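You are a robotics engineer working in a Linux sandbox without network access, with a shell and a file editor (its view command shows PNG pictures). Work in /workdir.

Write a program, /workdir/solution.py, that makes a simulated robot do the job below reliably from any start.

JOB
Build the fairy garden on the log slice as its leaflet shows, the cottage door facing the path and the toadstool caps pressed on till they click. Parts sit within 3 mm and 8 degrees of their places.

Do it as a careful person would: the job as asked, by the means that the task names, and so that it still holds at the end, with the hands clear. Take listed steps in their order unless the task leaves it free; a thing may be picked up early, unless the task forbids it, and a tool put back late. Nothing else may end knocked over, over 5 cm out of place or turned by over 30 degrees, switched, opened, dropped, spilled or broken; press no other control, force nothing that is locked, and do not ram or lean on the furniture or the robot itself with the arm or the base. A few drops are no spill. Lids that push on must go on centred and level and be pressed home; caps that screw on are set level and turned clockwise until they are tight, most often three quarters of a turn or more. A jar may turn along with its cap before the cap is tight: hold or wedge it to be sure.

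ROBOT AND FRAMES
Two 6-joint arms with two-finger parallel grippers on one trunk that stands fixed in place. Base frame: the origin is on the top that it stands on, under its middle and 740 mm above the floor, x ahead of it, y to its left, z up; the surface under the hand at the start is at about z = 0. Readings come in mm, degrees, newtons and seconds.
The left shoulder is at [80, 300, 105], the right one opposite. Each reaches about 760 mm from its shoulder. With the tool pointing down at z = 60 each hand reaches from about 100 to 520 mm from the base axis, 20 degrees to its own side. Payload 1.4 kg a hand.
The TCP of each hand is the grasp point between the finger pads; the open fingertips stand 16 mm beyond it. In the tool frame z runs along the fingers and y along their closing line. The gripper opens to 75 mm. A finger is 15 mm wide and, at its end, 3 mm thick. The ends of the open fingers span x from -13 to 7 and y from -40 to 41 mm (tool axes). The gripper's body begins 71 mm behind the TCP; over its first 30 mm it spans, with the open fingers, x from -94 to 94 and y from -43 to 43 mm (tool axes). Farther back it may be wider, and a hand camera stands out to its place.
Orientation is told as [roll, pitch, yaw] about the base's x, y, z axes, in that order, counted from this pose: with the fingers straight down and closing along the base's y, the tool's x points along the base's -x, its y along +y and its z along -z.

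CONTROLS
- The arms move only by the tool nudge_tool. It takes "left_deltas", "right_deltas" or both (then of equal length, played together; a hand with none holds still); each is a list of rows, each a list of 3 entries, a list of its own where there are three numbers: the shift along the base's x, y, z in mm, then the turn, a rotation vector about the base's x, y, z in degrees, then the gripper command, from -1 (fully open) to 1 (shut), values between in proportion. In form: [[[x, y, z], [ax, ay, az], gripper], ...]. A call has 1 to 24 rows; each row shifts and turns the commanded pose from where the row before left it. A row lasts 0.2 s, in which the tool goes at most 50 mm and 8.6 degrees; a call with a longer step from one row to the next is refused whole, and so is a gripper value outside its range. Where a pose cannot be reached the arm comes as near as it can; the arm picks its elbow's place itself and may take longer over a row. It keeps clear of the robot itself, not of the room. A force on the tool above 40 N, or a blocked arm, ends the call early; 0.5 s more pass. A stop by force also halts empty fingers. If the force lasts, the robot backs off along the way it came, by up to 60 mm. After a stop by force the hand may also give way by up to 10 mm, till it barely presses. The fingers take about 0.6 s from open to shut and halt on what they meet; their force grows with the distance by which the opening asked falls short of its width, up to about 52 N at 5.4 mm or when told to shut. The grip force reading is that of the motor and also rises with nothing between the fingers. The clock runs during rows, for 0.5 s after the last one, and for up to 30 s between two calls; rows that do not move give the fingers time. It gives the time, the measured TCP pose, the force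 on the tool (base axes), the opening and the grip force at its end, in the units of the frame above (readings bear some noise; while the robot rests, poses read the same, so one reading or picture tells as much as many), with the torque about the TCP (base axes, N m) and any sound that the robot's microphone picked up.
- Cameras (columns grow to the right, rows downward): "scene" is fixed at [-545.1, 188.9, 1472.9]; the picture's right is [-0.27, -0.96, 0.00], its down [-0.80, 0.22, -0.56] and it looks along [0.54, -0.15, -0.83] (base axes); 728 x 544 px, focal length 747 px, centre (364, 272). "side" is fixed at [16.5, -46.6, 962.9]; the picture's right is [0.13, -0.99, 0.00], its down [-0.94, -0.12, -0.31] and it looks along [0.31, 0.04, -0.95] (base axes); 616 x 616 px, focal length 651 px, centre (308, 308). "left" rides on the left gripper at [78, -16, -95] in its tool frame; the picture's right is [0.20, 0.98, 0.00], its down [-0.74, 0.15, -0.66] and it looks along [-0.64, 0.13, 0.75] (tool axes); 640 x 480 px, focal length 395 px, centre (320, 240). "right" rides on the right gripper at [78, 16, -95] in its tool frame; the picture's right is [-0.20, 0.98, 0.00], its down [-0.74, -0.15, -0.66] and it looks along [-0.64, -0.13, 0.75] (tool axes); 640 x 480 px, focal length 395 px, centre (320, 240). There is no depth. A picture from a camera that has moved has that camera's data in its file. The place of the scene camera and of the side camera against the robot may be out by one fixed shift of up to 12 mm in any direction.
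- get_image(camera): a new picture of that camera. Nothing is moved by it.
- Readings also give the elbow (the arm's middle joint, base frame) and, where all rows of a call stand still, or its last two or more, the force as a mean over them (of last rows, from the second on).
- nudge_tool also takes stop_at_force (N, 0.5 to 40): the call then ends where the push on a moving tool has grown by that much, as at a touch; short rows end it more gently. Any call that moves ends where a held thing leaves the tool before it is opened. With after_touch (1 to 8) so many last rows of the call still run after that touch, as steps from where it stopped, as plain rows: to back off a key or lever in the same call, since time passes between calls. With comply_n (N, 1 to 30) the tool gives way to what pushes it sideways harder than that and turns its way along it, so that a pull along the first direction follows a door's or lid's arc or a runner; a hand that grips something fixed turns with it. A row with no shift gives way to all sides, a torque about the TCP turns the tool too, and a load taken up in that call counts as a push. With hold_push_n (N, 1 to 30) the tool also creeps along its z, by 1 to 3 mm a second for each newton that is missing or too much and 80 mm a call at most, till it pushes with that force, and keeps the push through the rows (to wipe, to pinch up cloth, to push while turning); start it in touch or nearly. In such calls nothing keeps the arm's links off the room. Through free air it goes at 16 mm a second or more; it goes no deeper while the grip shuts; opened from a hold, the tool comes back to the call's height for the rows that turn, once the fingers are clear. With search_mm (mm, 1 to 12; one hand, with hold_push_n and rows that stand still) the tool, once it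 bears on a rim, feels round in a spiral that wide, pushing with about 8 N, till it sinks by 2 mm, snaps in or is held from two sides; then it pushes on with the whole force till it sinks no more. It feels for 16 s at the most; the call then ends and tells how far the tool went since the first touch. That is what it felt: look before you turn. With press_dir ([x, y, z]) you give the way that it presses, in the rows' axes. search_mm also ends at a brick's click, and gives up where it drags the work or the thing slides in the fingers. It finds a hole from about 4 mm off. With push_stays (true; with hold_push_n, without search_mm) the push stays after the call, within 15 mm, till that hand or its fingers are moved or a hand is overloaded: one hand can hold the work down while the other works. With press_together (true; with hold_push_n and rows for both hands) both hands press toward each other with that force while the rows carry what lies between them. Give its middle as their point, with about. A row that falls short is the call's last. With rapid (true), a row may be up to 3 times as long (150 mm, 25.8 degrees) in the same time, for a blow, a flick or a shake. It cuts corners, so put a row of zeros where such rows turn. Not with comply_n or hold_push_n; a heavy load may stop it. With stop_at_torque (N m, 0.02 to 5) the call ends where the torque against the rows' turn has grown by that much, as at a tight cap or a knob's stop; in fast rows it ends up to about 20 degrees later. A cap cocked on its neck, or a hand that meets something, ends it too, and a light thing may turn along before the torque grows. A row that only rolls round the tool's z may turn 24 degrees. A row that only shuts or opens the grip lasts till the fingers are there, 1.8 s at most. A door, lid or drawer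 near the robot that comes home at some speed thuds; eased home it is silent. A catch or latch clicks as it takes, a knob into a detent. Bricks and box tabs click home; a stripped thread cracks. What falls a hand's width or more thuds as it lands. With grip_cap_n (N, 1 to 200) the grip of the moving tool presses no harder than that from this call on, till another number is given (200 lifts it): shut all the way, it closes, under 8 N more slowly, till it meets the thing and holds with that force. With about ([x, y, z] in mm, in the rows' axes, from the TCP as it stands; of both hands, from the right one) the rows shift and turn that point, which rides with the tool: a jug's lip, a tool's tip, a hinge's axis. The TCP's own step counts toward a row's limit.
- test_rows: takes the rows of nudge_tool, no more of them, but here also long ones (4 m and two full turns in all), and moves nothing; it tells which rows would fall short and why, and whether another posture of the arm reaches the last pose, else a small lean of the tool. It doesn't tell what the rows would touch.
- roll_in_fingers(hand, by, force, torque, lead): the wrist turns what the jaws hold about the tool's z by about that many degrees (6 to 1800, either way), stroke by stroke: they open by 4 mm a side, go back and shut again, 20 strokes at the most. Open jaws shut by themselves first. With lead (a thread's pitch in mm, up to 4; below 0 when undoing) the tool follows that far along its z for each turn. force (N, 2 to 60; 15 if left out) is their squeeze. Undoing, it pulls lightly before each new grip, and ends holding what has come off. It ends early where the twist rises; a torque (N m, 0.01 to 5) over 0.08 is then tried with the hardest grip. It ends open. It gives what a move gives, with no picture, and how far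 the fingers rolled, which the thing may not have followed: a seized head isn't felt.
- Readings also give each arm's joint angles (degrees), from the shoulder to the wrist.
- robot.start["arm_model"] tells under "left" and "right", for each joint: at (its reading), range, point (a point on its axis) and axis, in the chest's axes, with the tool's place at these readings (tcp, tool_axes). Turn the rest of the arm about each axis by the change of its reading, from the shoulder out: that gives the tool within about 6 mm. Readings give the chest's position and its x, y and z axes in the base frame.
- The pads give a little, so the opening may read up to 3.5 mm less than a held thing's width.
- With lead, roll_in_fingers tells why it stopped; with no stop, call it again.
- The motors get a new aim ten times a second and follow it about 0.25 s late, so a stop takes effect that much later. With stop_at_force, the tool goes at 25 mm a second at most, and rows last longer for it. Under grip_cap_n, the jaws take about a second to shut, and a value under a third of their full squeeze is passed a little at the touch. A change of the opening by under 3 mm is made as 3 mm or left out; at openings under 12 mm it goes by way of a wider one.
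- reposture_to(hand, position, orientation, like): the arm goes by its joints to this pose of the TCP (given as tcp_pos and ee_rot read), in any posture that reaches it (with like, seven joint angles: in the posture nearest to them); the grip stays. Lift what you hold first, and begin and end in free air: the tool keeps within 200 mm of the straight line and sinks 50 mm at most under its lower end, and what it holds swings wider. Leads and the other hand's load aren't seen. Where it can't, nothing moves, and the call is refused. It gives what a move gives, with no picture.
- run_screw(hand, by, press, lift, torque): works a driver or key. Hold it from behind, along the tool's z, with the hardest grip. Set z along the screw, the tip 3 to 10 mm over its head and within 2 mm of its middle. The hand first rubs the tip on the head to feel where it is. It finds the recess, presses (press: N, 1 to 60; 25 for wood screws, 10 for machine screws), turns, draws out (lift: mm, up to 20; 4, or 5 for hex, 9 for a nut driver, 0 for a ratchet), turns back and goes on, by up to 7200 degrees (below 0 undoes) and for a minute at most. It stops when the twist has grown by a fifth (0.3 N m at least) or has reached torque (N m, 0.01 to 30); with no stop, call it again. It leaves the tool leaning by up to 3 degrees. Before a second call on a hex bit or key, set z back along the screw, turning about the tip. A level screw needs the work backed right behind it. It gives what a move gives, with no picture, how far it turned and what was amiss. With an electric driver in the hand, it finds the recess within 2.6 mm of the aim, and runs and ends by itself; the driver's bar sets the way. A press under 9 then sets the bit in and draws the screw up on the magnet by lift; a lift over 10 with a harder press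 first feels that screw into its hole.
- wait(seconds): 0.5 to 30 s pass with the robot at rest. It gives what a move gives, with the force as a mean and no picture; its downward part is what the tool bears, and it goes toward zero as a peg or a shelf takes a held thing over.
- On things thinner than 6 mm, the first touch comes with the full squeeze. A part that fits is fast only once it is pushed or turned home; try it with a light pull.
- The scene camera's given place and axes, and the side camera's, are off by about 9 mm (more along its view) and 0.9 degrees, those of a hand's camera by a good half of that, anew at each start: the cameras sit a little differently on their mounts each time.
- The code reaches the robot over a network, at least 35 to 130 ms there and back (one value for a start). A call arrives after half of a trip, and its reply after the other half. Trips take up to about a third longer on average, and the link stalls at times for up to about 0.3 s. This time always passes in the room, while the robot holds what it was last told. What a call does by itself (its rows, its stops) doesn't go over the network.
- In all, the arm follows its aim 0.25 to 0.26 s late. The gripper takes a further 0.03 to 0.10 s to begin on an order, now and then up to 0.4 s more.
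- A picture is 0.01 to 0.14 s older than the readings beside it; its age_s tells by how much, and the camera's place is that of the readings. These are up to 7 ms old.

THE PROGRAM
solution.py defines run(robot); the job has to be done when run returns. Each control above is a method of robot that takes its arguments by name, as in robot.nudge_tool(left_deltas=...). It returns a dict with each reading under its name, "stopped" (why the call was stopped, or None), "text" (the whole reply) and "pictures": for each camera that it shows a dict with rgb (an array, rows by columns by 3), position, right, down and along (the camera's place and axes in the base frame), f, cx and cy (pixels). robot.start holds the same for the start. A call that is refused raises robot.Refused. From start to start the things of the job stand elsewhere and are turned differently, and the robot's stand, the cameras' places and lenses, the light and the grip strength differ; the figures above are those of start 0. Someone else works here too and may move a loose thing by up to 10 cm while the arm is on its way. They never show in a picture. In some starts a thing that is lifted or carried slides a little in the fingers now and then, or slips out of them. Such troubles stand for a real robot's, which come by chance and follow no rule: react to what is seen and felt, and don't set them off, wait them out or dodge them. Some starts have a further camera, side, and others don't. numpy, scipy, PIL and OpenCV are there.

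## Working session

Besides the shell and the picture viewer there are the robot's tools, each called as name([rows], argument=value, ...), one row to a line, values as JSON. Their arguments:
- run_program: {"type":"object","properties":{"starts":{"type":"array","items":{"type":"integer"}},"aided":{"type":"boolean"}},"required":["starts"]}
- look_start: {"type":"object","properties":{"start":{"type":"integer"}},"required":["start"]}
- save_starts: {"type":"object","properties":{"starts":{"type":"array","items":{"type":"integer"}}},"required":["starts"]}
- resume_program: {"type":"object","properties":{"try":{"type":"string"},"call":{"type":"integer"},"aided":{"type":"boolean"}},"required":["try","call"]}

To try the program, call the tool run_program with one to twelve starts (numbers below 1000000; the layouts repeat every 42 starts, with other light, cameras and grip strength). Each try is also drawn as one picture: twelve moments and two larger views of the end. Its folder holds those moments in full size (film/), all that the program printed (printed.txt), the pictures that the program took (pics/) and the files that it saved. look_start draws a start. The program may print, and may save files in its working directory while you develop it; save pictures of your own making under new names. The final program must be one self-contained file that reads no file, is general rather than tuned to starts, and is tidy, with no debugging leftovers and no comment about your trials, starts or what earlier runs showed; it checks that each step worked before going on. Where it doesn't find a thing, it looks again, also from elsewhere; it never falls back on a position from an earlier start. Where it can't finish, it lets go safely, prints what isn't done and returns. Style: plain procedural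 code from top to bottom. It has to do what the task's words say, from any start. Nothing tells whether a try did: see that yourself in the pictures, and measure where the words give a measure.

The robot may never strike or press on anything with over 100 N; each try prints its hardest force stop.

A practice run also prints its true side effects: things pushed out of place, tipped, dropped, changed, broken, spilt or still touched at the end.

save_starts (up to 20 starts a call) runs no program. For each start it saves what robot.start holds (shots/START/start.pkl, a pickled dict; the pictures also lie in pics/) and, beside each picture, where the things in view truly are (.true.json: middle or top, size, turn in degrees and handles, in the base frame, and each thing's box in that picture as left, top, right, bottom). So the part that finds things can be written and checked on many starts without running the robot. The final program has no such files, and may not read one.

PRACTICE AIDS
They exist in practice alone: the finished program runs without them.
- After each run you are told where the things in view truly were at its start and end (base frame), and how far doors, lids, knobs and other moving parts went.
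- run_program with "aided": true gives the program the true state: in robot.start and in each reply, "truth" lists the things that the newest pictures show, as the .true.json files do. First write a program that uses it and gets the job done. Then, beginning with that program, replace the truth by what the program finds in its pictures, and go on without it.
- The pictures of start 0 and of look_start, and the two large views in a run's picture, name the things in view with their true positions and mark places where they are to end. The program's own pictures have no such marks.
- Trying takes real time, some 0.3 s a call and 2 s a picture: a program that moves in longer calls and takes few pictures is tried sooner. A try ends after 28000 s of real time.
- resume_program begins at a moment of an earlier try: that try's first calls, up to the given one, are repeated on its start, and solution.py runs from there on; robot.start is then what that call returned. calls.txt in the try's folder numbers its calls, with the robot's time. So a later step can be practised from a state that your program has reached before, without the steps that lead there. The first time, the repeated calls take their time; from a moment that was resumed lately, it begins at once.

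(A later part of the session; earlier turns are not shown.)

```bash
cd /workdir; cat src/p6.py
```

```text
# ---------------------------------------------------------------- moving

PARK = np.array([-20, -35, 95, 80, 90, 0.0])
JOINT_LEVERS = np.array([7, 7, 6, 4.5, 3.5, 2])
FOOT_ZONES = ((54, 116, 57), (57, 57, 140))
SPHERE = np.unique(unit(grid(*[(-3, -1, 1, 3)] * 3)).round(6), axis=0)


def nudge(job, hand, steps, exact=True):
    """Plays steps of the tool, each a turn and a shift in the base's axes."""
    grip = float(np.clip(1 - job["asked opening"][hand] / 37.5, -1, 1))
    rows = [[step[3:].tolist(), step[:3].tolist(), grip] for step in np.asarray(steps, float)]
    try:
        reply = job["robot"].nudge_tool(**{hand + "_deltas": rows})
    except job["robot"].Refused as refusal:
        raise Setback(f"a move was refused: {refusal}")
    take_in(job, reply)
    if reply["stopped"] or exact and any("out of reach" in key for key in reply):
        raise Setback(f"a move of the {hand} hand ended early: {reply['stopped'] or 'out of reach'}")


def set_opening(job, hand, opening):
    job["asked opening"][hand] = opening
    nudge(job, hand, np.zeros((4, 6)))


def steps_through(hand, joints):
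    tools = read_tool(hand, joints)
    return np.c_[twist(tools[1:] @ inverse(tools[:-1]))[:, :3], np.diff(tools[:, :3, 3], axis=0)]


def eased(rows):
    """The shares of a way that are covered after each row, starting and ending gently."""
    return (1 - np.cos(np.linspace(0, np.pi, int(rows) + 3))) / 2


def glide(job, hand, goal):
    """Moves along a straight line of the joints. A joint may truly be at its end a few degrees before it reads so."""
    start = joints_now(job, hand)
    steps = steps_through(hand, np.linspace(start, goal, 31))
    rows = 48 * max(length(steps[:, :3]).max() / 8.2, length(steps[:, 3:]).max() / 45)
    legs = int(rows / 22) + 1
    for leg in range(legs):
        line = start + np.outer((leg + eased(rows / legs)) / legs, goal - start)
        nudge(job, hand, steps_through(hand, line), exact=False)
        if length((read_tool(hand, line[-1]) - read_tool(hand, joints_now(job, hand)))[:3, 3]) > 50:
            raise Setback(f"the {hand} hand didn't get where it was sent")


def move_tool(job, hand, tool):
    """Moves the tool slowly along a short, straight line."""
    goal = joints_for(hand, tool, job["errors"][hand])
    if joint_room(goal) < 0:
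        raise Setback(f"a pose is out of the {hand} arm's reach")
    path = np.array([joints_now(job, hand), goal])
    robot_allows(job, hand, path, True)
    step = steps_through(hand, path)[0]
    nudge(job, hand, np.outer(np.diff(eased(length(step * (3, 3, 3, 1, 1, 1)) / 7)), step))


def shell_of(balls):
    return (balls[:, None, :3] + balls[:, None, 3:] * SPHERE).reshape(-1, 3)


def obstacles_for(job, but=None):
    """A tree of points on everything that stands on the table."""
    skins = [carry(thing["pose"], SHAPES[thing["kind"]]["skin"]) for thing in job["things"] if thing is not but]
    return cKDTree(np.concatenate([shell_of(MAST_BALLS[:9]), job["clutter"], *skins]), balanced_tree=False)


@functools.cache
def rest_of_robot(hand):
    """A tree of points on the mast and on the other arm, parked."""
    centres, radii = arm_balls(OTHER[hand], PARK, NO_ERRORS, hand_balls(OTHER[hand], 75)[::2])
    return cKDTree(shell_of(np.concatenate([np.c_[centres, radii][:-2], MAST_BALLS])))


def gaps_to(tree, centres, radii):
    """How far balls stay from the points of a tree, up to 45 mm."""
    gaps = np.empty(centres.shape[:-1])
    for chosen in (radii < 15, radii >= 15):
        gaps[..., chosen] = tree.query(centres[..., chosen, :], distance_upper_bound=45 + radii[chosen].max(initial=0))[0]
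    return np.minimum(gaps - radii, 45)


def gaps_to_robot(job, hand, joints, in_hand):
    """How far the arm's balls stay from where the robot, going by its readings, won't let them go."""
    centres, radii = arm_balls(hand, joints, NO_ERRORS, in_hand)
    count = len(in_hand)
    radii[:count] -= 6 * (in_hand[:, 0] > 60)
    gaps = gaps_to(rest_of_robot(hand), centres, radii)
    x, y, z = np.moveaxis(abs(centres[..., :count, :]) - SHOULDER["left"] * (0, 1, 0), -1, 0)
    zones = [np.maximum(np.hypot(centres[..., :count, 0] - SHOULDER["left"][0], y * depth / width) - depth, z - top)
             for depth, width, top in FOOT_ZONES]
    upper_arm = (length(centres[..., :count, None, :] - centres[..., None, -9:-3, :]) - radii[-9:-3]).min(-1)
    gaps[..., :count] = np.minimum(gaps[..., :count], np.min([upper_arm, *zones], 0) - radii[:count])
    for posture, lack in job["refused"][hand]:
        gaps -= lack * np.exp(-(length(joints - posture)[..., None] / 25) ** 2)
    return gaps


def gaps_to_things(job, hand, joints, in_hand, obstacles):
    """The arm's balls, and how far each surely stays from the table and the obstacles."""
    centres, radii = arm_balls(hand, joints, job["errors"][hand], in_hand)
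    doubts = np.append(0.03 * np.hypot(in_hand[:, 0], in_hand[:, 2] - FINGERTIP), np.full(len(radii) - len(in_hand), 8))
    return centres, radii, np.minimum(centres[..., 2] + 2 - radii, gaps_to(obstacles, centres, radii)) - doubts


def gaps_of(job, hand, joints, in_hand, obstacles):
    """The centres of the arm's balls, and how far each stays from everything."""
    centres, _, gaps = gaps_to_things(job, hand, joints, in_hand, obstacles)
    return centres[..., :-3, :], np.minimum(gaps, gaps_to_robot(job, hand, joints, in_hand))[..., :-3]


def balls_in_hand(job, hand):
    """The balls of the hand as it is now, with those of its load."""
    balls = hand_balls(hand, opening_now(job, hand))
    if job["load"] and job["load"]["hand"] == hand:
        skin = SHAPES[job["load"]["kind"]]["skin"]
        points = carry(job["load"]["pose"], skin[::len(skin) // 40])
        balls = np.concatenate([balls, np.c_[points, np.full(len(points), 4)]])
    return balls


def robot_allows(job, hand, path, to_goal):
    """Asks the robot whether it can follow this path of the joints without meeting itself.

    A goal that it refuses is remembered as a posture with less room than was thought."""
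    count = 24 // (len(path) - 1)
    joints = [path[:1]] + [np.linspace(first, second, count + 1)[1:] for first, second in zip(path, path[1:])]
    rows = [[step[3:].tolist(), step[:3].tolist(), -1] for step in steps_through(hand, np.concatenate(joints))]
    try:
        text = job["robot"].test_rows(**{hand + "_deltas": rows})["text"]
    except job["robot"].Refused:
        return False
    if "fall short" in text: say("veto", hand, path, text)
    if to_goal and "would meet" in text and f" {len(rows)} (row" in text:
        room = gaps_to_robot(job, hand, path[-1], hand_balls(hand, opening_now(job, hand)))[:-3].min()
        job["refused"][hand].append((path[-1], max(room + 8, 3)))
        raise NoWay(f"the {hand} arm would meet the robot itself")
    return "fall short" not in text or "at its end" in text


def way_points(job, hand, ends):
    """Postures that a path may pass through: the two ends, raised and folded versions of them, and mixtures."""
    raised = solve_joints(hand, shifted(np.outer((25, 55, 100), Z))[:, None] @ read_tool(hand, ends)).reshape(-1, 6)
    folded = np.where([0, 1, 1, 1, 1, 0], PARK, ends)
    stops = np.concatenate([ends, raised, np.linspace(ends, folded, 5)[1:].reshape(-1, 6)])
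    stops = stops[np.append([True, True], joint_room(stops[2:]) > 3)]
    pairs = stops[job["random"].integers(len(stops), size=(2, 60))]
    mixed = pairs[0] + job["random"].random((60, 6)) * (pairs[1] - pairs[0]) + job["random"].normal(0, 6, (60, 6))
    return np.concatenate([stops, mixed[joint_room(mixed) > 3]])


def find_path(job, hand, goal, clearance):
    """The shortest path through way points that keeps so many mm clear, or at least gains room from its ends on."""
    obstacles, in_hand = obstacles_for(job), balls_in_hand(job, hand)
    stops = way_points(job, hand, np.array([joints_now(job, hand), goal]))
    end_centres, end_gaps = gaps_of(job, hand, stops[:2], in_hand, obstacles)

    def free(joints):
        centres, gaps = gaps_of(job, hand, joints, in_hand, obstacles)
        needed = (end_gaps[:, None] - 2 + clearance / 130 * length(centres - end_centres[:, None])).min(0)
        floor = min(end_centres[..., 2].min() - 3, 80)
        return (gaps > np.minimum(needed, clearance)).all(1) & (centres[..., 2].min(1) > floor)

    @functools.cache
    def leg_free(first, second):
        line = np.linspace(stops[first], stops[second], int(spans[first, second] / 12) + 4)
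        return free(line[2::4]).all() and free(line).all()

    stops = stops[free(stops)]
    spans = length((stops[:, None] - stops) * JOINT_LEVERS)
    costs = spans + 250
    for _ in range(200):
        before = dijkstra(costs, indices=0, return_predecessors=True)[1]
        route = [1]
        while route[0] > 0:
            route.insert(0, before[route[0]])
        if route[0] < 0:
            return None
        legs = list(zip(route, route[1:]))
        blocked = next((leg for leg in legs if not leg_free(*leg)), None) or next(
            (leg for end, leg in enumerate(legs, 2) if not robot_allows(job, hand, stops[route[:end]], leg[1] == 1)),
            None)
        if not blocked:
            return stops[route[1:]]
        costs[blocked] = costs[blocked[::-1]] = np.inf
    return None


def travel(job, hand, goal):
    """Takes an arm round all obstacles to a posture, after parking the other arm."""
    for arm, posture in ((OTHER[hand], PARK), (hand, goal)):
        if abs(joints_now(job, arm) - posture).max() > (8 if arm != hand else 0.5):
            paths = (find_path(job, arm, posture, clearance) for clearance in (20, 14, 9, 5))
            path = next((path for path in paths if path is not None), None)
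            if path is None:
                job["shunned"][arm].append(posture)
                raise NoWay(f"the {arm} arm found no free way")
            say("travel", arm, path.round())
            for stop in path:
                glide(job, arm, stop)


def look_at(job, hands, point, distance, side=Z):
    """Takes a view of a point from a new posture, at about this distance and from about this side, if it can."""
    angles = job["random"].uniform((-180, -40, -45), (180, 40, 45), (1500, 3)).T
    ranges = distance * job["random"].uniform(0.85, 1.25, 1500)
    spots = carry(CAMERA_MOUNT["left"], np.outer(ranges, (0, -0.28, 0.96))) * (1, 0, 1)
    tools = frame(np.outer(angles[0], Z), point) @ turned(X, angles[1]) @ turned(Y, angles[2]) @ DOWN @ shifted(-spots)
    options, obstacles = [], obstacles_for(job)
    for hand in hands:
        joints = joints_for(hand, tools, job["errors"][hand])
        able = joint_room(joints) > 6
        joints, eyes = joints[able], (tools[able] @ CAMERA_MOUNT[hand])[:, :3, 3]
        earlier = np.array([PARK] + [view["joints"] for view in job["views"] if view["hand"] == hand])
        costs = angle_between(eyes - point, side) / 25 + length((joints - joints_now(job, hand)) * JOINT_LEVERS) / 500
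        costs += 4 * np.exp(-length((joints[:, None] - earlier) * JOINT_LEVERS).min(1) / 200)
        order = np.argsort(costs)[:150]
        gaps = gaps_of(job, hand, joints[order], balls_in_hand(job, hand), obstacles)[1].min(1)
        sight_lines = point + unit(eyes[order] - point) * np.linspace(60, 0.8 * distance, 8)[:, None, None]
        for tree, margin in ((obstacles, 12), (rest_of_robot(hand), 30)):
            costs[order] += 3 * (tree.query(sight_lines, distance_upper_bound=margin)[0] < margin).any(0)
        options += [(costs[index], hand, joints[index]) for index in order[gaps > 21]]
    for _, hand, joints in sorted(options, key=lambda option: option[0])[:6]:
        with contextlib.suppress(NoWay):
            travel(job, hand, joints)
            look(job, hand)
            return


# ---------------------------------------------------------------- choosing grasps

# The grips of each kind: height on its axis, turn of the closing line, width, how far the fingertips go beyond that
# point, and the cost of a grip that is less sure.
GRIPS = {"cottage": [(height, turn * Z, width, bite, cost) for turn, width in ((0, 44), (90, 50), (180, 44), (270, 50))
                     for height, bite, cost in ((49, 12, 0), (54, 3, 1.5))],
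         "roof": [(23, 0 * Z, 54.6, 12, 0), (12, 90 * Z, 66.8, 3, 1), (29, 0 * Z, 54.6, 3, 1.5)],
         "pot": [(28, 0 * Z, 16.5, 12, 0), (31, 0 * Z, 17, 3, 1.5)],
         "stem": [(30, 0 * Z, 16, 12, 0), (35, 0 * Z, 15, 3, 1.5), (18, 0 * Z, 16.5, 12, 2),
                  (23.5, 90 * X, 47, 12, 2), (23.5, -90 * X, 47, 12, 2)],
         "cap": [(6.5, 0 * Z, 32, 4.5, 0)], "lantern": [(68, 0 * Z, 15.5, 12, 0)],
         "fence": [(33, 90 * Z, 52, 12, 0), (36, 0 * Z, 6.8, 12, 0)],
         "arch": [(53, 90 * Z, 52, 12, 0), (76, 0 * Z, 10, 7, 0)]}
FINGERTIP = 16
HOVER = 42


def turns_of(kind, pose):
    """The poses in which a thing looks the same as in this one."""
    return pose @ turned(Z, np.arange(0, 360, KINDS[kind][1]))


def best_tool(job, hand, tools, opening, obstacles, slack=0):
    """The best of these tool poses to come down to and to leave upward again, after its cost."""
    tools = tools[(tools[:, 2, 2] < -0.35) & (abs(tools[:, 2, 1]) < (0.45 if opening else 1))]
    joints = joints_for(hand, shifted(np.outer((0, 14, HOVER), Z))[:, None] @ tools, job["errors"][hand])
    room = joint_room(joints).min(0)
    able = (room > 2) & (np.ptp(joints, axis=0).max(1) < 35)
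    if not able.any():
        return np.inf, None
    tools, joints, in_hand = tools[able], joints[:, able], hand_balls(hand, opening)
    _, radii, gaps = gaps_to_things(job, hand, joints, in_hand, obstacles)
    gaps, radii = gaps.min(0)[:, :-3], radii[:-3].clip(max=25)
    own_gaps = gaps_to_robot(job, hand, joints, in_hand)[..., :-3].min((0, 2))
    costs = np.exp(1 - gaps / (0.7 + radii / 6)) @ radii / 12 + 5 * np.exp(-own_gaps / 5)
    costs += 2 * np.exp(-room[able] / 8) + (tools[:, 2, 1] / (0.3 if opening else 0.6)) ** 2
    costs[(gaps.min(1) < -slack) | (own_gaps < -4 - slack)] = np.inf
    sight_lines = carry(tools, np.linspace((3, 0, 16), CAMERA_MOUNT[hand][:3, 3], 12))
    costs += 2 * (obstacles.query(sight_lines[:, 2:], distance_upper_bound=6)[0] < 6).any(1)
    for shunned in job["shunned"][hand]:
        costs += 5 * np.exp(-length(joints[0] - shunned) / 20)
    return costs.min(), tools[costs.argmin()]


def holds_for(kind, poses):
    """Tool poses in a thing's frame that come from above at all these poses of it, the cheapest first.

    In a tight spot the fingers may meet a thing askew; it then rights itself between them as they shut."""
    holds = []
    for height, turn, width, deepest, doubt in GRIPS[kind]:
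        grip = frame(turn, height * Z)
        leaning = grip @ turned(Y, np.arange(-180, 180, 3.0) if turn[0] == 0 else [0]) @ DOWN
        costs, bites = np.full(len(leaning), 1.0 * doubt), np.full(len(leaning), 1.0 * deepest)
        for pose in poses:
            tools = turns_of(kind, pose)[:, None] @ leaning
            tools = tools[tools[..., 2, 2].argmin(0), range(len(leaning))]
            leans = np.degrees(np.arctan2(-tools[:, 2, 0], -tools[:, 2, 2]))
            costs += np.where((abs(leans) < 67) & (abs(tools[:, 2, 1]) < 0.2), ((leans - 7) / 35) ** 2, np.inf)
            above = tools[:, 2, 3] - carry(pose, SHAPES[kind]["corners"])[:, 2].min()
            bites = np.minimum(bites, (above - 0.8 - 7 * abs(tools[:, 2, 0])) / np.maximum(-tools[:, 2, 2], 0.1))
        for skew in (0, -11, 11, -22, 22) if kind in ("cottage", "pot", "stem") and turn[0] == 0 else (0,):
            holds += [{"cost": cost + (deepest - bite) / 8 + abs(skew) ** 0.3, "width": width,
                       "hold": hold @ shifted((bite - FINGERTIP) * Z), "skew": grip @ turned(X, skew) @ inverse(grip),
                       "opening": min(width + 8 + deepest / 2 + abs(skew) / 7, 75)}
                      for cost, bite, hold in list(zip(costs, bites, leaning))[::2 if skew else 1] if cost < np.inf]
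    return sorted(holds, key=lambda hold: hold["cost"])


def plan_grasp(job, thing, start, goal, known, ceiling=np.inf):
    """The cheapest grasp with which one hand could take a thing from start to goal; none unless under the ceiling."""
    kind, best, obstacles = thing["kind"], {"cost": ceiling}, obstacles_for(job, thing)
    for hold in holds_for(kind, (start, goal)):
        for hand in HANDS:
            cost, tools = hold["cost"], []
            for pose, tool in ((start, hold["skew"] @ hold["hold"]), (goal, hold["hold"])):
                if cost < best["cost"] - 0.3:
                    key = hand, (pose @ tool).tobytes(), hold["opening"]
                    if key not in known:
                        known[key] = best_tool(job, hand, turns_of(kind, pose) @ tool, hold["opening"], obstacles)
                    cost, tools = cost + known[key][0], tools + [known[key][1]]
            if len(tools) == 2 and cost < best["cost"]:
                best = {**hold, "cost": cost, "hand": hand, "tool": tools[0], "goal": goal}
    return best


def free_spots(job, thing, goal, count):
    """Bare places on the table with room around them, handy for the arms that are nearest to the thing and goal."""
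    cells = job["bare cells"]
    room = obstacles_for(job, thing).query(cells + 20 * Z, distance_upper_bound=130)[0]
    costs = np.where(room > 55, job["random"].normal(0, 15, len(cells)) - 2 * np.minimum(room, 130), np.inf)
    for pose in (thing["pose"], goal):
        shoulder = min(SHOULDER.values(), key=lambda shoulder: length(shoulder - pose[:3, 3]))
        costs += np.maximum(abs(length((cells - shoulder)[:, :2]) - 330), 50)
    for _ in range(count):
        spot = cells[costs.argmin()]
        costs[length(cells - spot) < 110] = np.inf
        yield spot


def stops_for(job, thing, goal):
    """Poses in which a thing can be set down to be gripped anew: on the table, or in a free slot of its holder."""
    kind, start = thing["kind"], thing["pose"]
    slots = [place_on(holder, *slot) for holder in things_of(job, "fence holder")
             for slot in SOCKETS["fence holder"].get(kind, [])]
    stops = [slot for slot in slots if vacant(job, kind, slot)]
    for spot in free_spots(job, thing, goal, 3):
        rests = rest_poses(kind, spot, 45)
        stops += [rest for rest in rests if rest[2, 2] > 0.99 and start[2, 2] > -0.5] or rests
        stops += [rest for rest in rests if start[2, 2] < 0.9 and abs(rest[2, 2]) < 0.2
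                  and abs(rest[2, :3] @ start[2, :3]) > 0.9]
    return stops


def plan_move(job, thing, goal, most_stops=2):
    """A grasp that takes a thing to the goal or, where that is awkward, to a stop from which it goes better."""
    known, useful = {}, []
    best = plan_grasp(job, thing, thing["pose"], goal, known)
    total = best["cost"] - 3
    for stop in stops_for(job, thing, goal) if total > 1.5 else []:
        second = plan_grasp(job, thing, stop, goal, known, total - 1)
        if "hand" in second:
            useful.append({**second, "start": stop})
            first = plan_grasp(job, thing, thing["pose"], stop, known, total - second["cost"])
            if "hand" in first:
                best, total = first, first["cost"] + second["cost"] - 1
    for second in sorted(useful, key=lambda grasp: grasp["cost"])[:3] if most_stops > 1 else []:
        if "hand" not in best:
            best = plan_move(job, thing, second["start"], most_stops - 1)
    return best


def tools_behind(thing, heading, height):
    """Poses of the shut fingers at all leans, with their tips at this height and just short of a thing."""
    leans, turns, backs = grid(range(-20, 65, 4), (90, -90), range(10, 70, 2)).T
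    tips = frame(np.outer(leans, Y), height * Z - np.outer(backs, X)) @ turned(Z, turns) @ DOWN
    tools = frame(heading * Z, middle_of(thing) * (1, 1, 0)) @ tips @ shifted(-FINGERTIP * Z)
    tools, finger = tools.reshape(-1, 30, 4, 4), hand_balls("left", 0)[:2 * len(FINGER_BALLS)]
    skin = cKDTree(carry(thing["pose"], SHAPES[thing["kind"]]["skin"]))
    clear = gaps_to(skin, carry(tools, finger[:, :3]), finger[:, 3]).min(-1) > 6 - height / 2.5
    return tools[range(len(tools)), clear.argmax(1)][clear.any(1)]


def plan_shove(job, thing):
    """A hand, a pose of its shut fingers behind a thing and a stroke that pushes the thing to a handier place.

    Far out, the fingers lie too flat to get down behind it, and they rake it in by its top."""
    middle, obstacles = middle_of(thing) * (1, 1, 0), obstacles_for(job, thing)
    skin, options = carry(thing["pose"], SHAPES[thing["kind"]]["skin"][::5]), []
    for heading, way, share in grid(range(0, 360, 6), (40, 80), (0.3, 0.55, 0.8)):
        stroke = way * turned(Z, heading)[:3, 0] - 5 * (share - 0.3) * Z
        gaps = obstacles.query(skin + np.linspace(0 * stroke, stroke, 9)[:, None], distance_upper_bound=50)[0].min(1)
        if gaps.min() >= min(gaps[0] - 1, 10) and length(job["bare cells"] - middle - stroke).min() < 30:
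            costs = {hand: abs(length((middle + stroke - SHOULDER[hand])[:2]) - 330) / 4 for hand in HANDS}
            hand, height = min(costs, key=costs.get), max(4, share * min(skin[:, 2].max(), 19))
            options.append((costs[hand] - min(gaps[-1], 50) / 10 + 10 * share, hand, heading, height, stroke))
    best, plan = np.inf, None
    for cost, hand, heading, height, stroke in sorted(options, key=lambda option: option[0])[:150]:
        tools = tools_behind(thing, heading, height) if cost < best else []
        effort, tool = best_tool(job, hand, tools, 0, obstacles) if len(tools) else (np.inf, None)
        for part in (0.5, 1) if cost + effort < best else ():
            effort += best_tool(job, hand, shifted([part * stroke]) @ tool, 0, obstacles)[0]
        if cost + effort < best:
            best, plan = cost + effort, (hand, tool, stroke)
    if not plan:
        raise Setback(f"the {thing['kind']} can neither be gripped nor pushed where it is")
    return plan
```

```bash
cd /workdir; cat src/p7.py src/p8.py src/dev.py
```

```text
# ---------------------------------------------------------------- handling

# How deep each kind goes into its seat, and the thing that the seat is measured from.
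ENTRIES = {"cottage": (10, "slice"), "roof": (8, "cottage"), "pot": (10, "roof"), "stem": (11, "slice"),
           "cap": (8, "slice"), "lantern": (11, "slice"), "fence": (11, "slice"), "arch": (11, "slice")}
# Where to feel for a seat, in mm along and across the line of sight.
TRIES = ((0, 0), (0, 0), (1.4, 0), (-1.4, 0), (0, 1.2), (0, -1.2))
# Degrees that the joints give to a N m.
JOINT_GIVE = np.array([0.72, 0.72, 0.72, 5.7, 5.7, 5.7])


def observe(job, view, thing, trusted=False):
    """The pose at which a view shows a thing at rest.

    If the thing is hidden, or trusted and merely hard to make out, the things round it stand in for it."""
    fit = sight(job, view, thing)
    say("observe", thing["kind"], fit["quality"], fit["edges"], fit["share"], fit["count"], fit.get("change"))
    if borne_out(fit):
        add_sighting(job, view, thing, fit)
        return view["camera"] @ fit["pose"]
    if fit["share"] * fit["count"] > 12 and not trusted:
        raise Setback(f"the {thing['kind']} isn't where it was")
    seen = []
    for other in job["things"]:
        if 0 < length(middle_of(other) - middle_of(thing)) < 150 and view_worth(view, other["kind"], other["pose"]):
            fit = sight(job, view, other)
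            if borne_out(fit):
                add_sighting(job, view, other, fit)
                seen.append((other, fit))
    shifts = [fit["count"] * (middle_of({**other, "pose": view["camera"] @ fit["pose"]}) - middle_of(other))
              for other, fit in seen]
    say("stand-ins", [(other["kind"], fit["count"], round(fit["quality"], 2), (s / fit["count"]).round(1).tolist()) for (other, fit), s in zip(seen, shifts)])
    return shifted(sum(shifts, np.zeros(3)) / (20 + sum(fit["count"] for _, fit in seen))) @ thing["pose"]


def follow_load(view, shape, pose, others, tool):
    """Finds the load's pose in a view by its edges. It may have slid or swung far, if the colours say so too."""
    def refit(spread, reach, bonus, turn=0, down=0, nearer=0):
        start = tool @ frame(turn * Y, (0.6 * (down + nearer), 0, 0.8 * (down - nearer))) @ inverse(tool) @ pose
        covariance = np.diag(spread * np.array([0.2, 1, 0.2, 1, 0.2, 1])) ** 2
        fit = fit_edges(view, shape, start, others, tool, covariance, start, reach)
        return {**fit, "mark": fit["edges"] + bonus}

    fits = [refit(0.001, 2, 0.05), refit(1, 3.5, 0), refit(1.5, 8, -0.02)]
    fits += [refit(1.5, 5, -0.03, nearer=nearer) for nearer in (-4, 4)]
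    best = max(fits, key=lambda fit: fit["mark"])
    say("follow", np.array([fit["edges"] for fit in fits]))
    if max(fit["edges"] for fit in fits) > 0.6:
        return best
    fits = [best] + [refit(4, 8, -0.12, turn, down) for turn, down in grid((-14, 0, 14), (-4, 0, 4, 8))]
    return max(fits, key=lambda fit: fit["mark"] + colours_agree(view, shape, fit["pose"], others)[0])


def look_with_load(job):
    """A view from the hand with the load, in which the load's pose in the fingers is measured anew."""
    load = job["load"]
    hand, kind = load["hand"], load["kind"]
    view = take_view(job, hand)
    view["bins"] = colour_bins(view["smooth"], job["greys"][hand])
    tool = inverse(true_mount(hand, job["errors"][hand]))
    others = scene_for(job, view, {"kind": kind, "pose": tool_now(job, hand) @ load["pose"]})
    others.append((solid(finger_pieces(view["opening"], 62)), tool))
    fit = follow_load(view, SHAPES[kind], tool @ load["pose"], others, tool)
    say("load", kind, fit["edges"], fit["count"], twist(inverse(tool) @ fit["pose"] @ inverse(load["pose"])), view["opening"])
    load["pose"] = inverse(tool) @ fit["pose"]
    return hide_robot(job, view)


def rise(job, hand):
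    """Lifts the tool straight up to hovering height, or as far as the arm reaches."""
    tools = shifted(np.outer(np.linspace(0, HOVER, 8), Z)) @ tool_now(job, hand)
    able = np.cumprod(joint_room(joints_for(hand, tools, job["errors"][hand])) > 0.5).sum()
    move_tool(job, hand, tools[max(able - 1, 0)])


def pick_up(job, thing, grasp):
    """Comes down round a thing, guided by the camera, grips it and lifts it."""
    hand, kind, width, opening = grasp["hand"], thing["kind"], grasp["width"], grasp["opening"]
    hold = inverse(thing["pose"]) @ grasp["tool"]
    set_opening(job, hand, opening)
    travel(job, hand, joints_for(hand, shifted(HOVER * Z) @ grasp["tool"], job["errors"][hand]))
    for height in (12, 0):
        pose = observe(job, look(job, hand), thing)
        move_tool(job, hand, shifted(height * Z) @ pose @ hold)
    held = inverse(tool_now(job, hand)) @ pose @ hold @ inverse(grasp["hold"])
    set_opening(job, hand, 0)
    say("gripped", kind, width, opening_now(job, hand), twist(held @ grasp["hold"]))
    if not width - 4.5 < opening_now(job, hand) < width + 3:
        set_opening(job, hand, opening)
        raise Setback(f"the fingers didn't shut on the {kind} as they should")
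    forget(job, thing)
    job["load"] = {"hand": hand, "kind": kind, "opening": opening, "setbacks": 0,
                   "pose": shifted(-carry(held, [SHAPES[kind]["middle"]])[0] * Y) @ held}
    rise(job, hand)
    look_with_load(job)


def shove(job, thing):
    """Pushes a thing over the table with the shut fingers, and finds it again."""
    hand, tool, stroke = plan_shove(job, thing)
    say("shove", hand, twist(tool), stroke)
    set_opening(job, hand, 0)
    travel(job, hand, joints_for(hand, shifted(HOVER * Z) @ tool, job["errors"][hand]))
    for height in (12, 0):
        shift = (observe(job, look(job, hand), thing) - thing["pose"])[:3, 3]
        move_tool(job, hand, shifted(shift + height * Z) @ tool)
    move_tool(job, hand, shifted(shift + stroke) @ tool)
    job["focus"] = middle_of(thing) + 0.8 * stroke
    forget(job, thing)
    move_tool(job, hand, shifted(shift + 0.9 * stroke + 6 * Z) @ tool)
    rise(job, hand)


def handiest(job, poses):
    """The best tool pose that gives the load one of these poses, after its cost."""
    load = job["load"]
    return best_tool(job, load["hand"], poses @ inverse(load["pose"]), load["opening"], obstacles_for(job), 2)


def hover_over(job, poses):
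    """Carries the load to a place above the handiest of these poses, and gives that pose."""
    load = job["load"]
    cost, tool = handiest(job, poses)
    if cost == np.inf:
        load["setbacks"] += 2
        raise Setback(f"the {load['kind']} can't be put there as it is held")
    job["focus"] = (tool @ load["pose"])[:3, 3]
    travel(job, load["hand"], joints_for(load["hand"], shifted(HOVER * Z) @ tool, job["errors"][load["hand"]]))
    return tool @ load["pose"]


def move_load(job, pose):
    move_tool(job, job["load"]["hand"], pose @ inverse(job["load"]["pose"]))


def load_misses(job, pose):
    """How far the corners of the load's foot are from where this pose has them."""
    corners = SHAPES[job["load"]["kind"]]["corners"]
    foot = corners[corners[:, 2] < 0.5]
    return carry(tool_now(job, job["load"]["hand"]) @ job["load"]["pose"], foot) - carry(pose, foot)


def let_go(job, pose):
    """Opens the fingers, leaves the load at this pose and checks that it has stayed there."""
    load, job["load"], job["views"] = job["load"], None, []
    thing = add_thing(job, load["kind"], pose, 1.5)
    set_opening(job, load["hand"], load["opening"])
    rise(job, load["hand"])
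    observe(job, look(job, load["hand"]), thing)


def put_down(job, poses):
    """Sets the load down on the table, in the handiest of these poses."""
    pose = hover_over(job, poses)
    look_with_load(job)
    move_load(job, shifted(6 * Z) @ pose)
    move_load(job, shifted(-1.5 * Z) @ pose)
    let_go(job, pose)


def press(job, most, clicks):
    """Pushes the load straight down, ever harder, till it clicks or with this many newtons, and lets off again.

    The arm is soft, so each joint is aimed as far on as it gives way to such a push."""
    hand = job["load"]["hand"]
    joints = joints_now(job, hand)
    links = link_poses(hand, joints)
    axes = (links[:, :3, :3] @ JOINT_AXES[hand][..., None])[..., 0]
    levers = (read_tool(hand, joints) @ job["load"]["pose"])[:3, 3] - links[:, :3, 3]
    give = (JOINT_GIVE + job["errors"][hand][SAG]) * (np.cross(axes, levers) @ -Z) / 1000
    steps, done = steps_through(hand, joints + np.outer(np.arange(0, 48.1, 1.5), give)), 0
    while done < most / 1.5 and job["clicks"] == clicks and length(job["reply"][hand + "_contact_force"]) < 33:
        nudge(job, hand, steps[done:done + 4])
        done += 4
        say("press", 1.5 * done, job["reply"][hand + "_contact_force"])
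    if done:
        nudge(job, hand, -steps[:done][::-1].reshape(-1, 2, 6).sum(1))


def insert(job, goal, base):
    """Lines the load up over its seat in the base by the camera, lowers it in and presses it home.

    Gives its pose there."""
    hand, kind, clicks = job["load"]["hand"], job["load"]["kind"], job["clicks"]
    depth = ENTRIES[kind][0]
    seat = inverse(base["pose"]) @ hover_over(job, turns_of(kind, goal))
    for tries, (along, across) in enumerate(TRIES):
        for number in range(6):
            view = look_with_load(job)
            goal = observe(job, view, base, tries + number > 0) @ seat
            way = unit((goal - view["camera"])[:3, 3] * (1, 1, 0))
            goal = shifted(along * way + across * np.cross(Z, way)) @ goal
            misses = load_misses(job, shifted((depth + 4) * Z) @ goal)
            say("line up", misses.mean(0), length(misses * (1, 1, 0.3)).max())
            if length(misses * (1, 1, 0.3)).max() < 0.6 + 0.15 * number:
                break
            move_load(job, shifted((depth + 4) * Z) @ goal)
        move_load(job, goal)
        say("lowered", load_misses(job, goal).mean(0), job["reply"][hand + "_contact_force"])
        press(job, 6, clicks)
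        say("pressed", load_misses(job, goal).mean(0), job["reply"][hand + "_contact_force"])
        if load_misses(job, goal)[:, 2].mean() < depth / 2:
            if kind == "cap":
                press(job, 48, clicks)
                if job["clicks"] > clicks:
                    return base["pose"] @ seat
            else:
                goal = observe(job, look_with_load(job), base, True) @ seat
                misses = load_misses(job, goal)
                say("seated", kind, misses.mean(0), misses.mean(0) @ way, misses[:, 2].max())
                if misses[:, 2].max() < 3:
                    return base["pose"] @ seat
        move_tool(job, hand, shifted((depth + 6) * Z) @ tool_now(job, hand))
    raise Setback(f"the {kind} didn't go into its seat")


# ---------------------------------------------------------------- looking round

# Postures, high above everything, from which a hand's camera sees its side of the table.
SURVEY = np.array([(-10, -38, 91, 82, 75, 80), (-45, -33, 91, 82, 90, 90), (-50, -23, 96, 82, 35, 105),
                   (-110, -28, 96, 82, 50, 105), (-60, -38, 96, 82, 80, 102), (20, -33, 86, 82, 85, 95),
                   (30, -38, 91, 82, 100, 105), (45, -33, 91, 82, 75, 95), (60, -33, 96, 82, 65, 102),
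                   (85, -38, 91, 82, 90, 95), (-20, -33, 91, 82, 105, -95)])


def raise_arm(job, hand):
    """Takes an arm from its starting place straight up and then to its parking place."""
    joints = joints_now(job, hand)
    x, y = read_tool(hand, joints)[:2, 3]
    raised = frame(-SIDE[hand] * joints[0] * Z, (x, y, 315)) @ turned(Y, -38) @ DOWN
    glide(job, hand, np.append(solve_joints(hand, raised)[:5], joints[5]))
    glide(job, hand, PARK)


def survey(job, scatter):
    """Takes views of the whole table, from postures that are scattered by so many degrees."""
    views = []
    for hand in HANDS:
        for number, joints in enumerate(SURVEY):
            joints = joints + job["random"].uniform(-scatter, scatter, 6) * (1, 0, 0, 0, 1, 0.5)
            (glide if number else travel)(job, hand, joints)
            views.append(take_view(job, hand))
        glide(job, hand, PARK)
    return views


def find_the_rest(job):
    """Searches the views for what is lacking, and looks closely where there are signs of it."""
    for kind in COUNTS:
        visited = []
        while True:
            leads = [lead for lead in search(job, kind) if all(length(lead - other) > 40 for other in visited)
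                     and min(length(lead - shoulder) for shoulder in SHOULDER.values()) < 800]
            if not leads or len(visited) == 3:
                break
            visited.append(leads[0])
            look_at(job, HANDS, leads[0], 260)


def find_everything(job, first):
    """Surveys the table and maps all that is on it. The first time, the cameras are studied too."""
    job["views"] = []
    views = survey(job, 0 if first else 10)
    if first:
        for hand in HANDS:
            study_camera(job, hand)
        adjust(job)
    for view in views:
        hide_robot(job, view)
    for kind in COUNTS:
        search(job, kind)
    if lacking(job, "slice"):
        raise Setback("the log slice wasn't found")
    map_clutter(job)
    find_the_rest(job)
    map_clutter(job)
    say("found", [(t["kind"], middle_of(t).round().tolist()) for t in job["things"]], [k for k in COUNTS if lacking(job, k)])


def is_gone(job, thing):
    """Whether the views show that a thing has left its place. Where they are in doubt, it is looked at closely."""
    for looks in range(3):
        fits = [sight(job, view, thing) for view in best_views(job, thing["kind"], thing["pose"], 4)]
        fits = [fit for fit in fits if fit["share"] > 0.3]
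        if fits: say("stock", thing["kind"], mean_quality(fits), [(round(float(f["quality"]), 2), round(float(f["share"]), 2)) for f in fits])
        if not fits or any(map(borne_out, fits)):
            return False
        if looks == 2 or sum(fit["share"] for fit in fits) > 1.8 and mean_quality(fits) < 0.1:
            return True
        look_at(job, HANDS, middle_of(thing), 240)


def bears_a_part(job, thing):
    offsets = np.array([middle_of(other) - middle_of(thing) for other in job["things"]])
    return thing["kind"] not in TOPS and ((length(offsets[:, :2]) < 5) & (offsets[:, 2] > 15)).any()


def take_stock(job, point):
    """Looks afresh round a point, forgets the things that are no longer there and searches for them nearby."""
    job["views"] = []
    for _ in range(3):
        look_at(job, HANDS, point, 280)
    for thing in sorted(job["things"], key=lambda thing: -middle_of(thing)[2]):
        if not bears_a_part(job, thing) and is_gone(job, thing):
            reach = SHAPES[thing["kind"]]["radius"] if thing["kind"] in TOPS else 1
            job["things"] = [other for other in job["things"] if length(middle_of(other) - middle_of(thing)) > reach]
    find_the_rest(job)


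def check_door(job, cottage):
    """Makes sure which wall of the cottage has the door, by looking from further sides till it shows."""
    blue, cream = COLOUR_NAMES.index("blue"), COLOUR_NAMES.index("cream")
    for looks in range(3):
        poses = cottage["pose"] @ turned(Z, np.arange(0, 360, 90))
        doors, scores = carry(poses, grid((-4, 0, 4), [-23], (16, 22, 28))), np.array([0.2, 0, 0.1, 0])
        for view in best_views(job, "cottage", cottage["pose"], 8):
            facing = (unit(doors[:, 4] - view["camera"][:3, 3]) * poses[:, :3, 1]).sum(1)
            likeness = LIKENESS[bins_of(view, doors)].mean(1)
            scores += np.clip(2 * facing - 0.3, 0, 1) * (likeness[:, blue] - likeness[:, cream])
        best = scores.argmax()
        say("door", scores)
        if scores[best] > 0.8 or scores[(best + 2) % 4] < -1.5 and best % 2 == 0 or looks == 2:
            break
        look_at(job, HANDS, middle_of(cottage), 200, Z - poses[best, :3, 1] * (-1) ** looks)
    if best:
        forget(job, cottage)
        confirm(job, "cottage", poses[best], 5)
    for cottage in things_of(job, "cottage"):
        cottage["door seen"] = True


# ---------------------------------------------------------------- the job

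# How many steps, recoveries included, may be spent on one part.
MOST_ROUNDS = 44


def sits_in(job, thing, seat):
    """Whether a part is in this seat. A cap is only so once it has clicked."""
    if thing["kind"] == "cap" and seat not in job["pressed seats"]:
        return False
    offsets = twist(inverse(turns_of(thing["kind"], place_on(things_of(job, "slice")[0], *seat))) @ thing["pose"])
    return ((length(offsets[:, :3]) < 10) & (length(offsets[:, 3:]) < 5)).any()


def open_steps(job):
    """The kinds and seats that are still to be done, in the leaflet's order."""
    return [(kind, seat) for kind, seats in SEATS.items() for seat in seats
            if lacking(job, "slice") or not any(sits_in(job, thing, seat) for thing in things_of(job, kind))]


def loose_things(job, kind):
    return [thing for thing in things_of(job, kind) if not any(sits_in(job, thing, seat) for seat in SEATS[kind])]


def put_aside(job):
    """Sets the load down on a free spot of the table: upright if it can stand and the grasp allows it, or else lying.

    What can't be laid down as it is held is stood up all the same, and left to tip over."""
    load = job["load"]
    kind, pose = load["kind"], tool_now(job, load["hand"]) @ load["pose"]
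    spots = list(free_spots(job, {"kind": kind, "pose": pose}, pose, 5))
    resting = np.concatenate([turns_of(kind, rest) for spot in spots for rest in rest_poses(kind, spot, 30)])
    upright = np.concatenate([frame(np.outer(range(0, 360, 30), Z), spot) for spot in spots])
    stands = UPRIGHT in KINDS[kind][2] and handiest(job, upright)[0] < 8
    put_down(job, upright if stands or handiest(job, resting)[0] == np.inf else resting)


def do_step(job, kind, seat):
    """Does the next thing that it takes to get a part of this kind into the seat."""
    say("======", kind, seat)
    cottages = [cottage for cottage in things_of(job, "cottage") if "door seen" not in cottage]
    if job["load"] and (job["load"]["kind"] != kind or job["load"]["setbacks"] > 2):
        put_aside(job)
    elif lacking(job, "slice") or not (job["load"] or loose_things(job, kind)):
        find_everything(job, not job["landmarks"])
        if lacking(job, "slice") or not (job["load"] or loose_things(job, kind)) and lacking(job, kind):
            raise Setback(f"a {kind} wasn't found")
    elif job["load"]:
        base = things_of(job, ENTRIES[kind][1])[0]
        goal = place_on(things_of(job, "slice")[0], *seat)
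        if base["kind"] != "slice":
            goal = shifted((goal - base["pose"])[2, 3] * Z) @ base["pose"]
        pose = insert(job, goal, base)
        job["pressed seats"].add(seat)
        let_go(job, pose)
    elif cottages:
        check_door(job, cottages[0])
    else:
        job["views"], goal, things = [], place_on(things_of(job, "slice")[0], *seat), loose_things(job, kind)
        thing = min(things, key=lambda thing: len(things) > 1 and plan_grasp(job, thing, thing["pose"], goal, {}, 5)["cost"])
        grasp, job["focus"] = plan_move(job, thing, goal), middle_of(thing)
        if "hand" not in grasp:
            shove(job, thing)
            take_stock(job, job["focus"])
            return
        say("plan", middle_of(thing), grasp["hand"], grasp["cost"], grasp["width"], np.degrees(np.arcsin(-grasp["tool"][2, 0])), twist(grasp["skew"])[:3], grasp["goal"] is goal)
        pick_up(job, thing, grasp)
        if grasp["goal"] is not goal and kind in SOCKETS["fence holder"] and grasp["goal"][2, 2] > 0.99:
            let_go(job, insert(job, grasp["goal"], things_of(job, "fence holder")[0]))
        elif grasp["goal"] is not goal:
            put_down(job, turns_of(kind, grasp["goal"]))


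def back_off(job):
    """After a setback: lifts the hand that was at work as far as it goes, and marks its posture as one to avoid."""
    if job["load"]:
        job["load"]["setbacks"] += 1
    for hand in HANDS:
        job["shunned"][hand].append(joints_now(job, hand))
        if tool_now(job, hand)[2, 3] < 170:
            with contextlib.suppress(Setback):
                rise(job, hand)


def clear_hands(job):
    """Sets down what is still held and parks the arms."""
    for _ in range(4):
        try:
            if job["load"]:
                put_aside(job)
            travel(job, "left", PARK)
            return
        except Setback as setback:
            print("Setback:", setback)
            back_off(job)


def run(robot):
    job = {"robot": robot, "reply": robot.start, "random": np.random.default_rng(0), "clicks": 0,
           "errors": {hand: USUAL_ERRORS.copy() for hand in HANDS},
           "usual errors": {hand: USUAL_ERRORS.copy() for hand in HANDS},
           "asked opening": {hand: 75 for hand in HANDS},
           "shunned": {hand: [] for hand in HANDS}, "refused": {hand: [] for hand in HANDS},
           "views": [], "sightings": [], "landmarks": [], "things": [], "clutter": np.zeros((0, 3)),
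           "greys": {}, "load": None, "focus": None, "pressed seats": set()}
    JOB[:] = [job]
    for hand in HANDS:
        raise_arm(job, hand)
    rounds, shaken, checked = collections.Counter(), False, False
    while rounds[len(job["pressed seats"])] < MOST_ROUNDS and (open_steps(job) or not checked):
        rounds[len(job["pressed seats"])] += 1
        try:
            if shaken:
                take_stock(job, job["focus"])
                shaken = False
            elif open_steps(job):
                checked = False
                do_step(job, *open_steps(job)[0])
            else:
                take_stock(job, middle_of(things_of(job, "slice")[0]))
                checked = True
        except Setback as setback:
            say("SETBACK", setback)
            print("Setback:", setback)
            back_off(job)
            shaken = job["focus"] is not None and (shaken or not isinstance(setback, NoWay))
    clear_hands(job)
    print("Not done: " + ", ".join(kind for kind, _ in open_steps(job)) if open_steps(job) else "The garden is built.")


# ---- development wrapper
import pickle, time, traceback
class Logged:
    def __init__(self, robot):
        self.robot, self.log, self.Refused = robot, [], robot.Refused
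        self.start = {k: v for k, v in robot.start.items() if k != "truth"}
    def __getattr__(self, name):
        def call(**kw):
            try:
                r = getattr(self.robot, name)(**kw)
            except self.Refused as e:
                self.log.append((name, kw, str(e))); raise
            self.log.append((name, kw, {**r, "pictures": {c: {k: v for k, v in p.items() if k != "rgb"} for c, p in r.get("pictures", {}).items()}}))
            NOW[:] = [r.get("time_s", NOW[0]), len(self.log)]
            return {k: v for k, v in r.items() if k != "truth"}
        return call
NOW = [0, 0]
def say(*a):
    with open("say.txt", "a") as f:
        print("%d %.0fs" % (NOW[1], NOW[0]), *[np.round(x, 2).tolist() if isinstance(x, (np.ndarray, float, np.floating)) else x for x in a], file=f)
plain_run = run
def run(robot):
    logged = Logged(robot)
    try:
        plain_run(logged)
    except Exception:
        say(traceback.format_exc()); print(traceback.format_exc()[-600:])
    say("cpu", time.process_time())
    pickle.dump(({**robot.start, "pictures": {}}, logged.log), open("log.pkl", "wb"))
JOB = []
import sys, zlib
FITS, plain_measure, plain_take, plain_run2 = [], measure, take_view, run
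def take_view(job, hand):
    view = plain_take(job, hand); view["call"] = NOW[1]
    return view
plain_follow = follow_load
def follow_load(view, shape, pose, others, tool):
    kind = next(k for k in SHAPES if SHAPES[k] is shape)
    return record(plain_follow(view, shape, pose, others, tool), view, kind, pose, others, tool, None)
def measure(view, kind, pose, others, pivot, covariance):
    return record(plain_measure(view, kind, pose, others, pivot, covariance), view, kind, pose, others, pivot, covariance)
def record(fit, view, kind, pose, others, pivot, covariance):
    names = [sys._getframe(n).f_code.co_name for n in (2, 3, 4)]
    kinds = [(next((k for k in SHAPES if SHAPES[k] is s), view["opening"]), p) for s, p in others]
    FITS.append(dict(i=NOW[1], call=view["call"], hand=view["hand"], focal=view["focal"], camera=view["camera"], opening=view["opening"], joints=view["joints"],
                     mask=zlib.compress(np.packbits(view["bins"] == HIDDEN).tobytes(), 1), kind=kind, pose=pose, others=kinds, pivot=pivot, cov=covariance, fit=fit, caller=names))
    return fit
def run(robot):
    plain_run2(robot)
    pickle.dump(FITS, open("fits.pkl", "wb"))
    job = {k: v for k, v in JOB[0].items() if k not in ("robot", "views", "reply")}
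    pickle.dump(job, open("job.pkl", "wb"))
```

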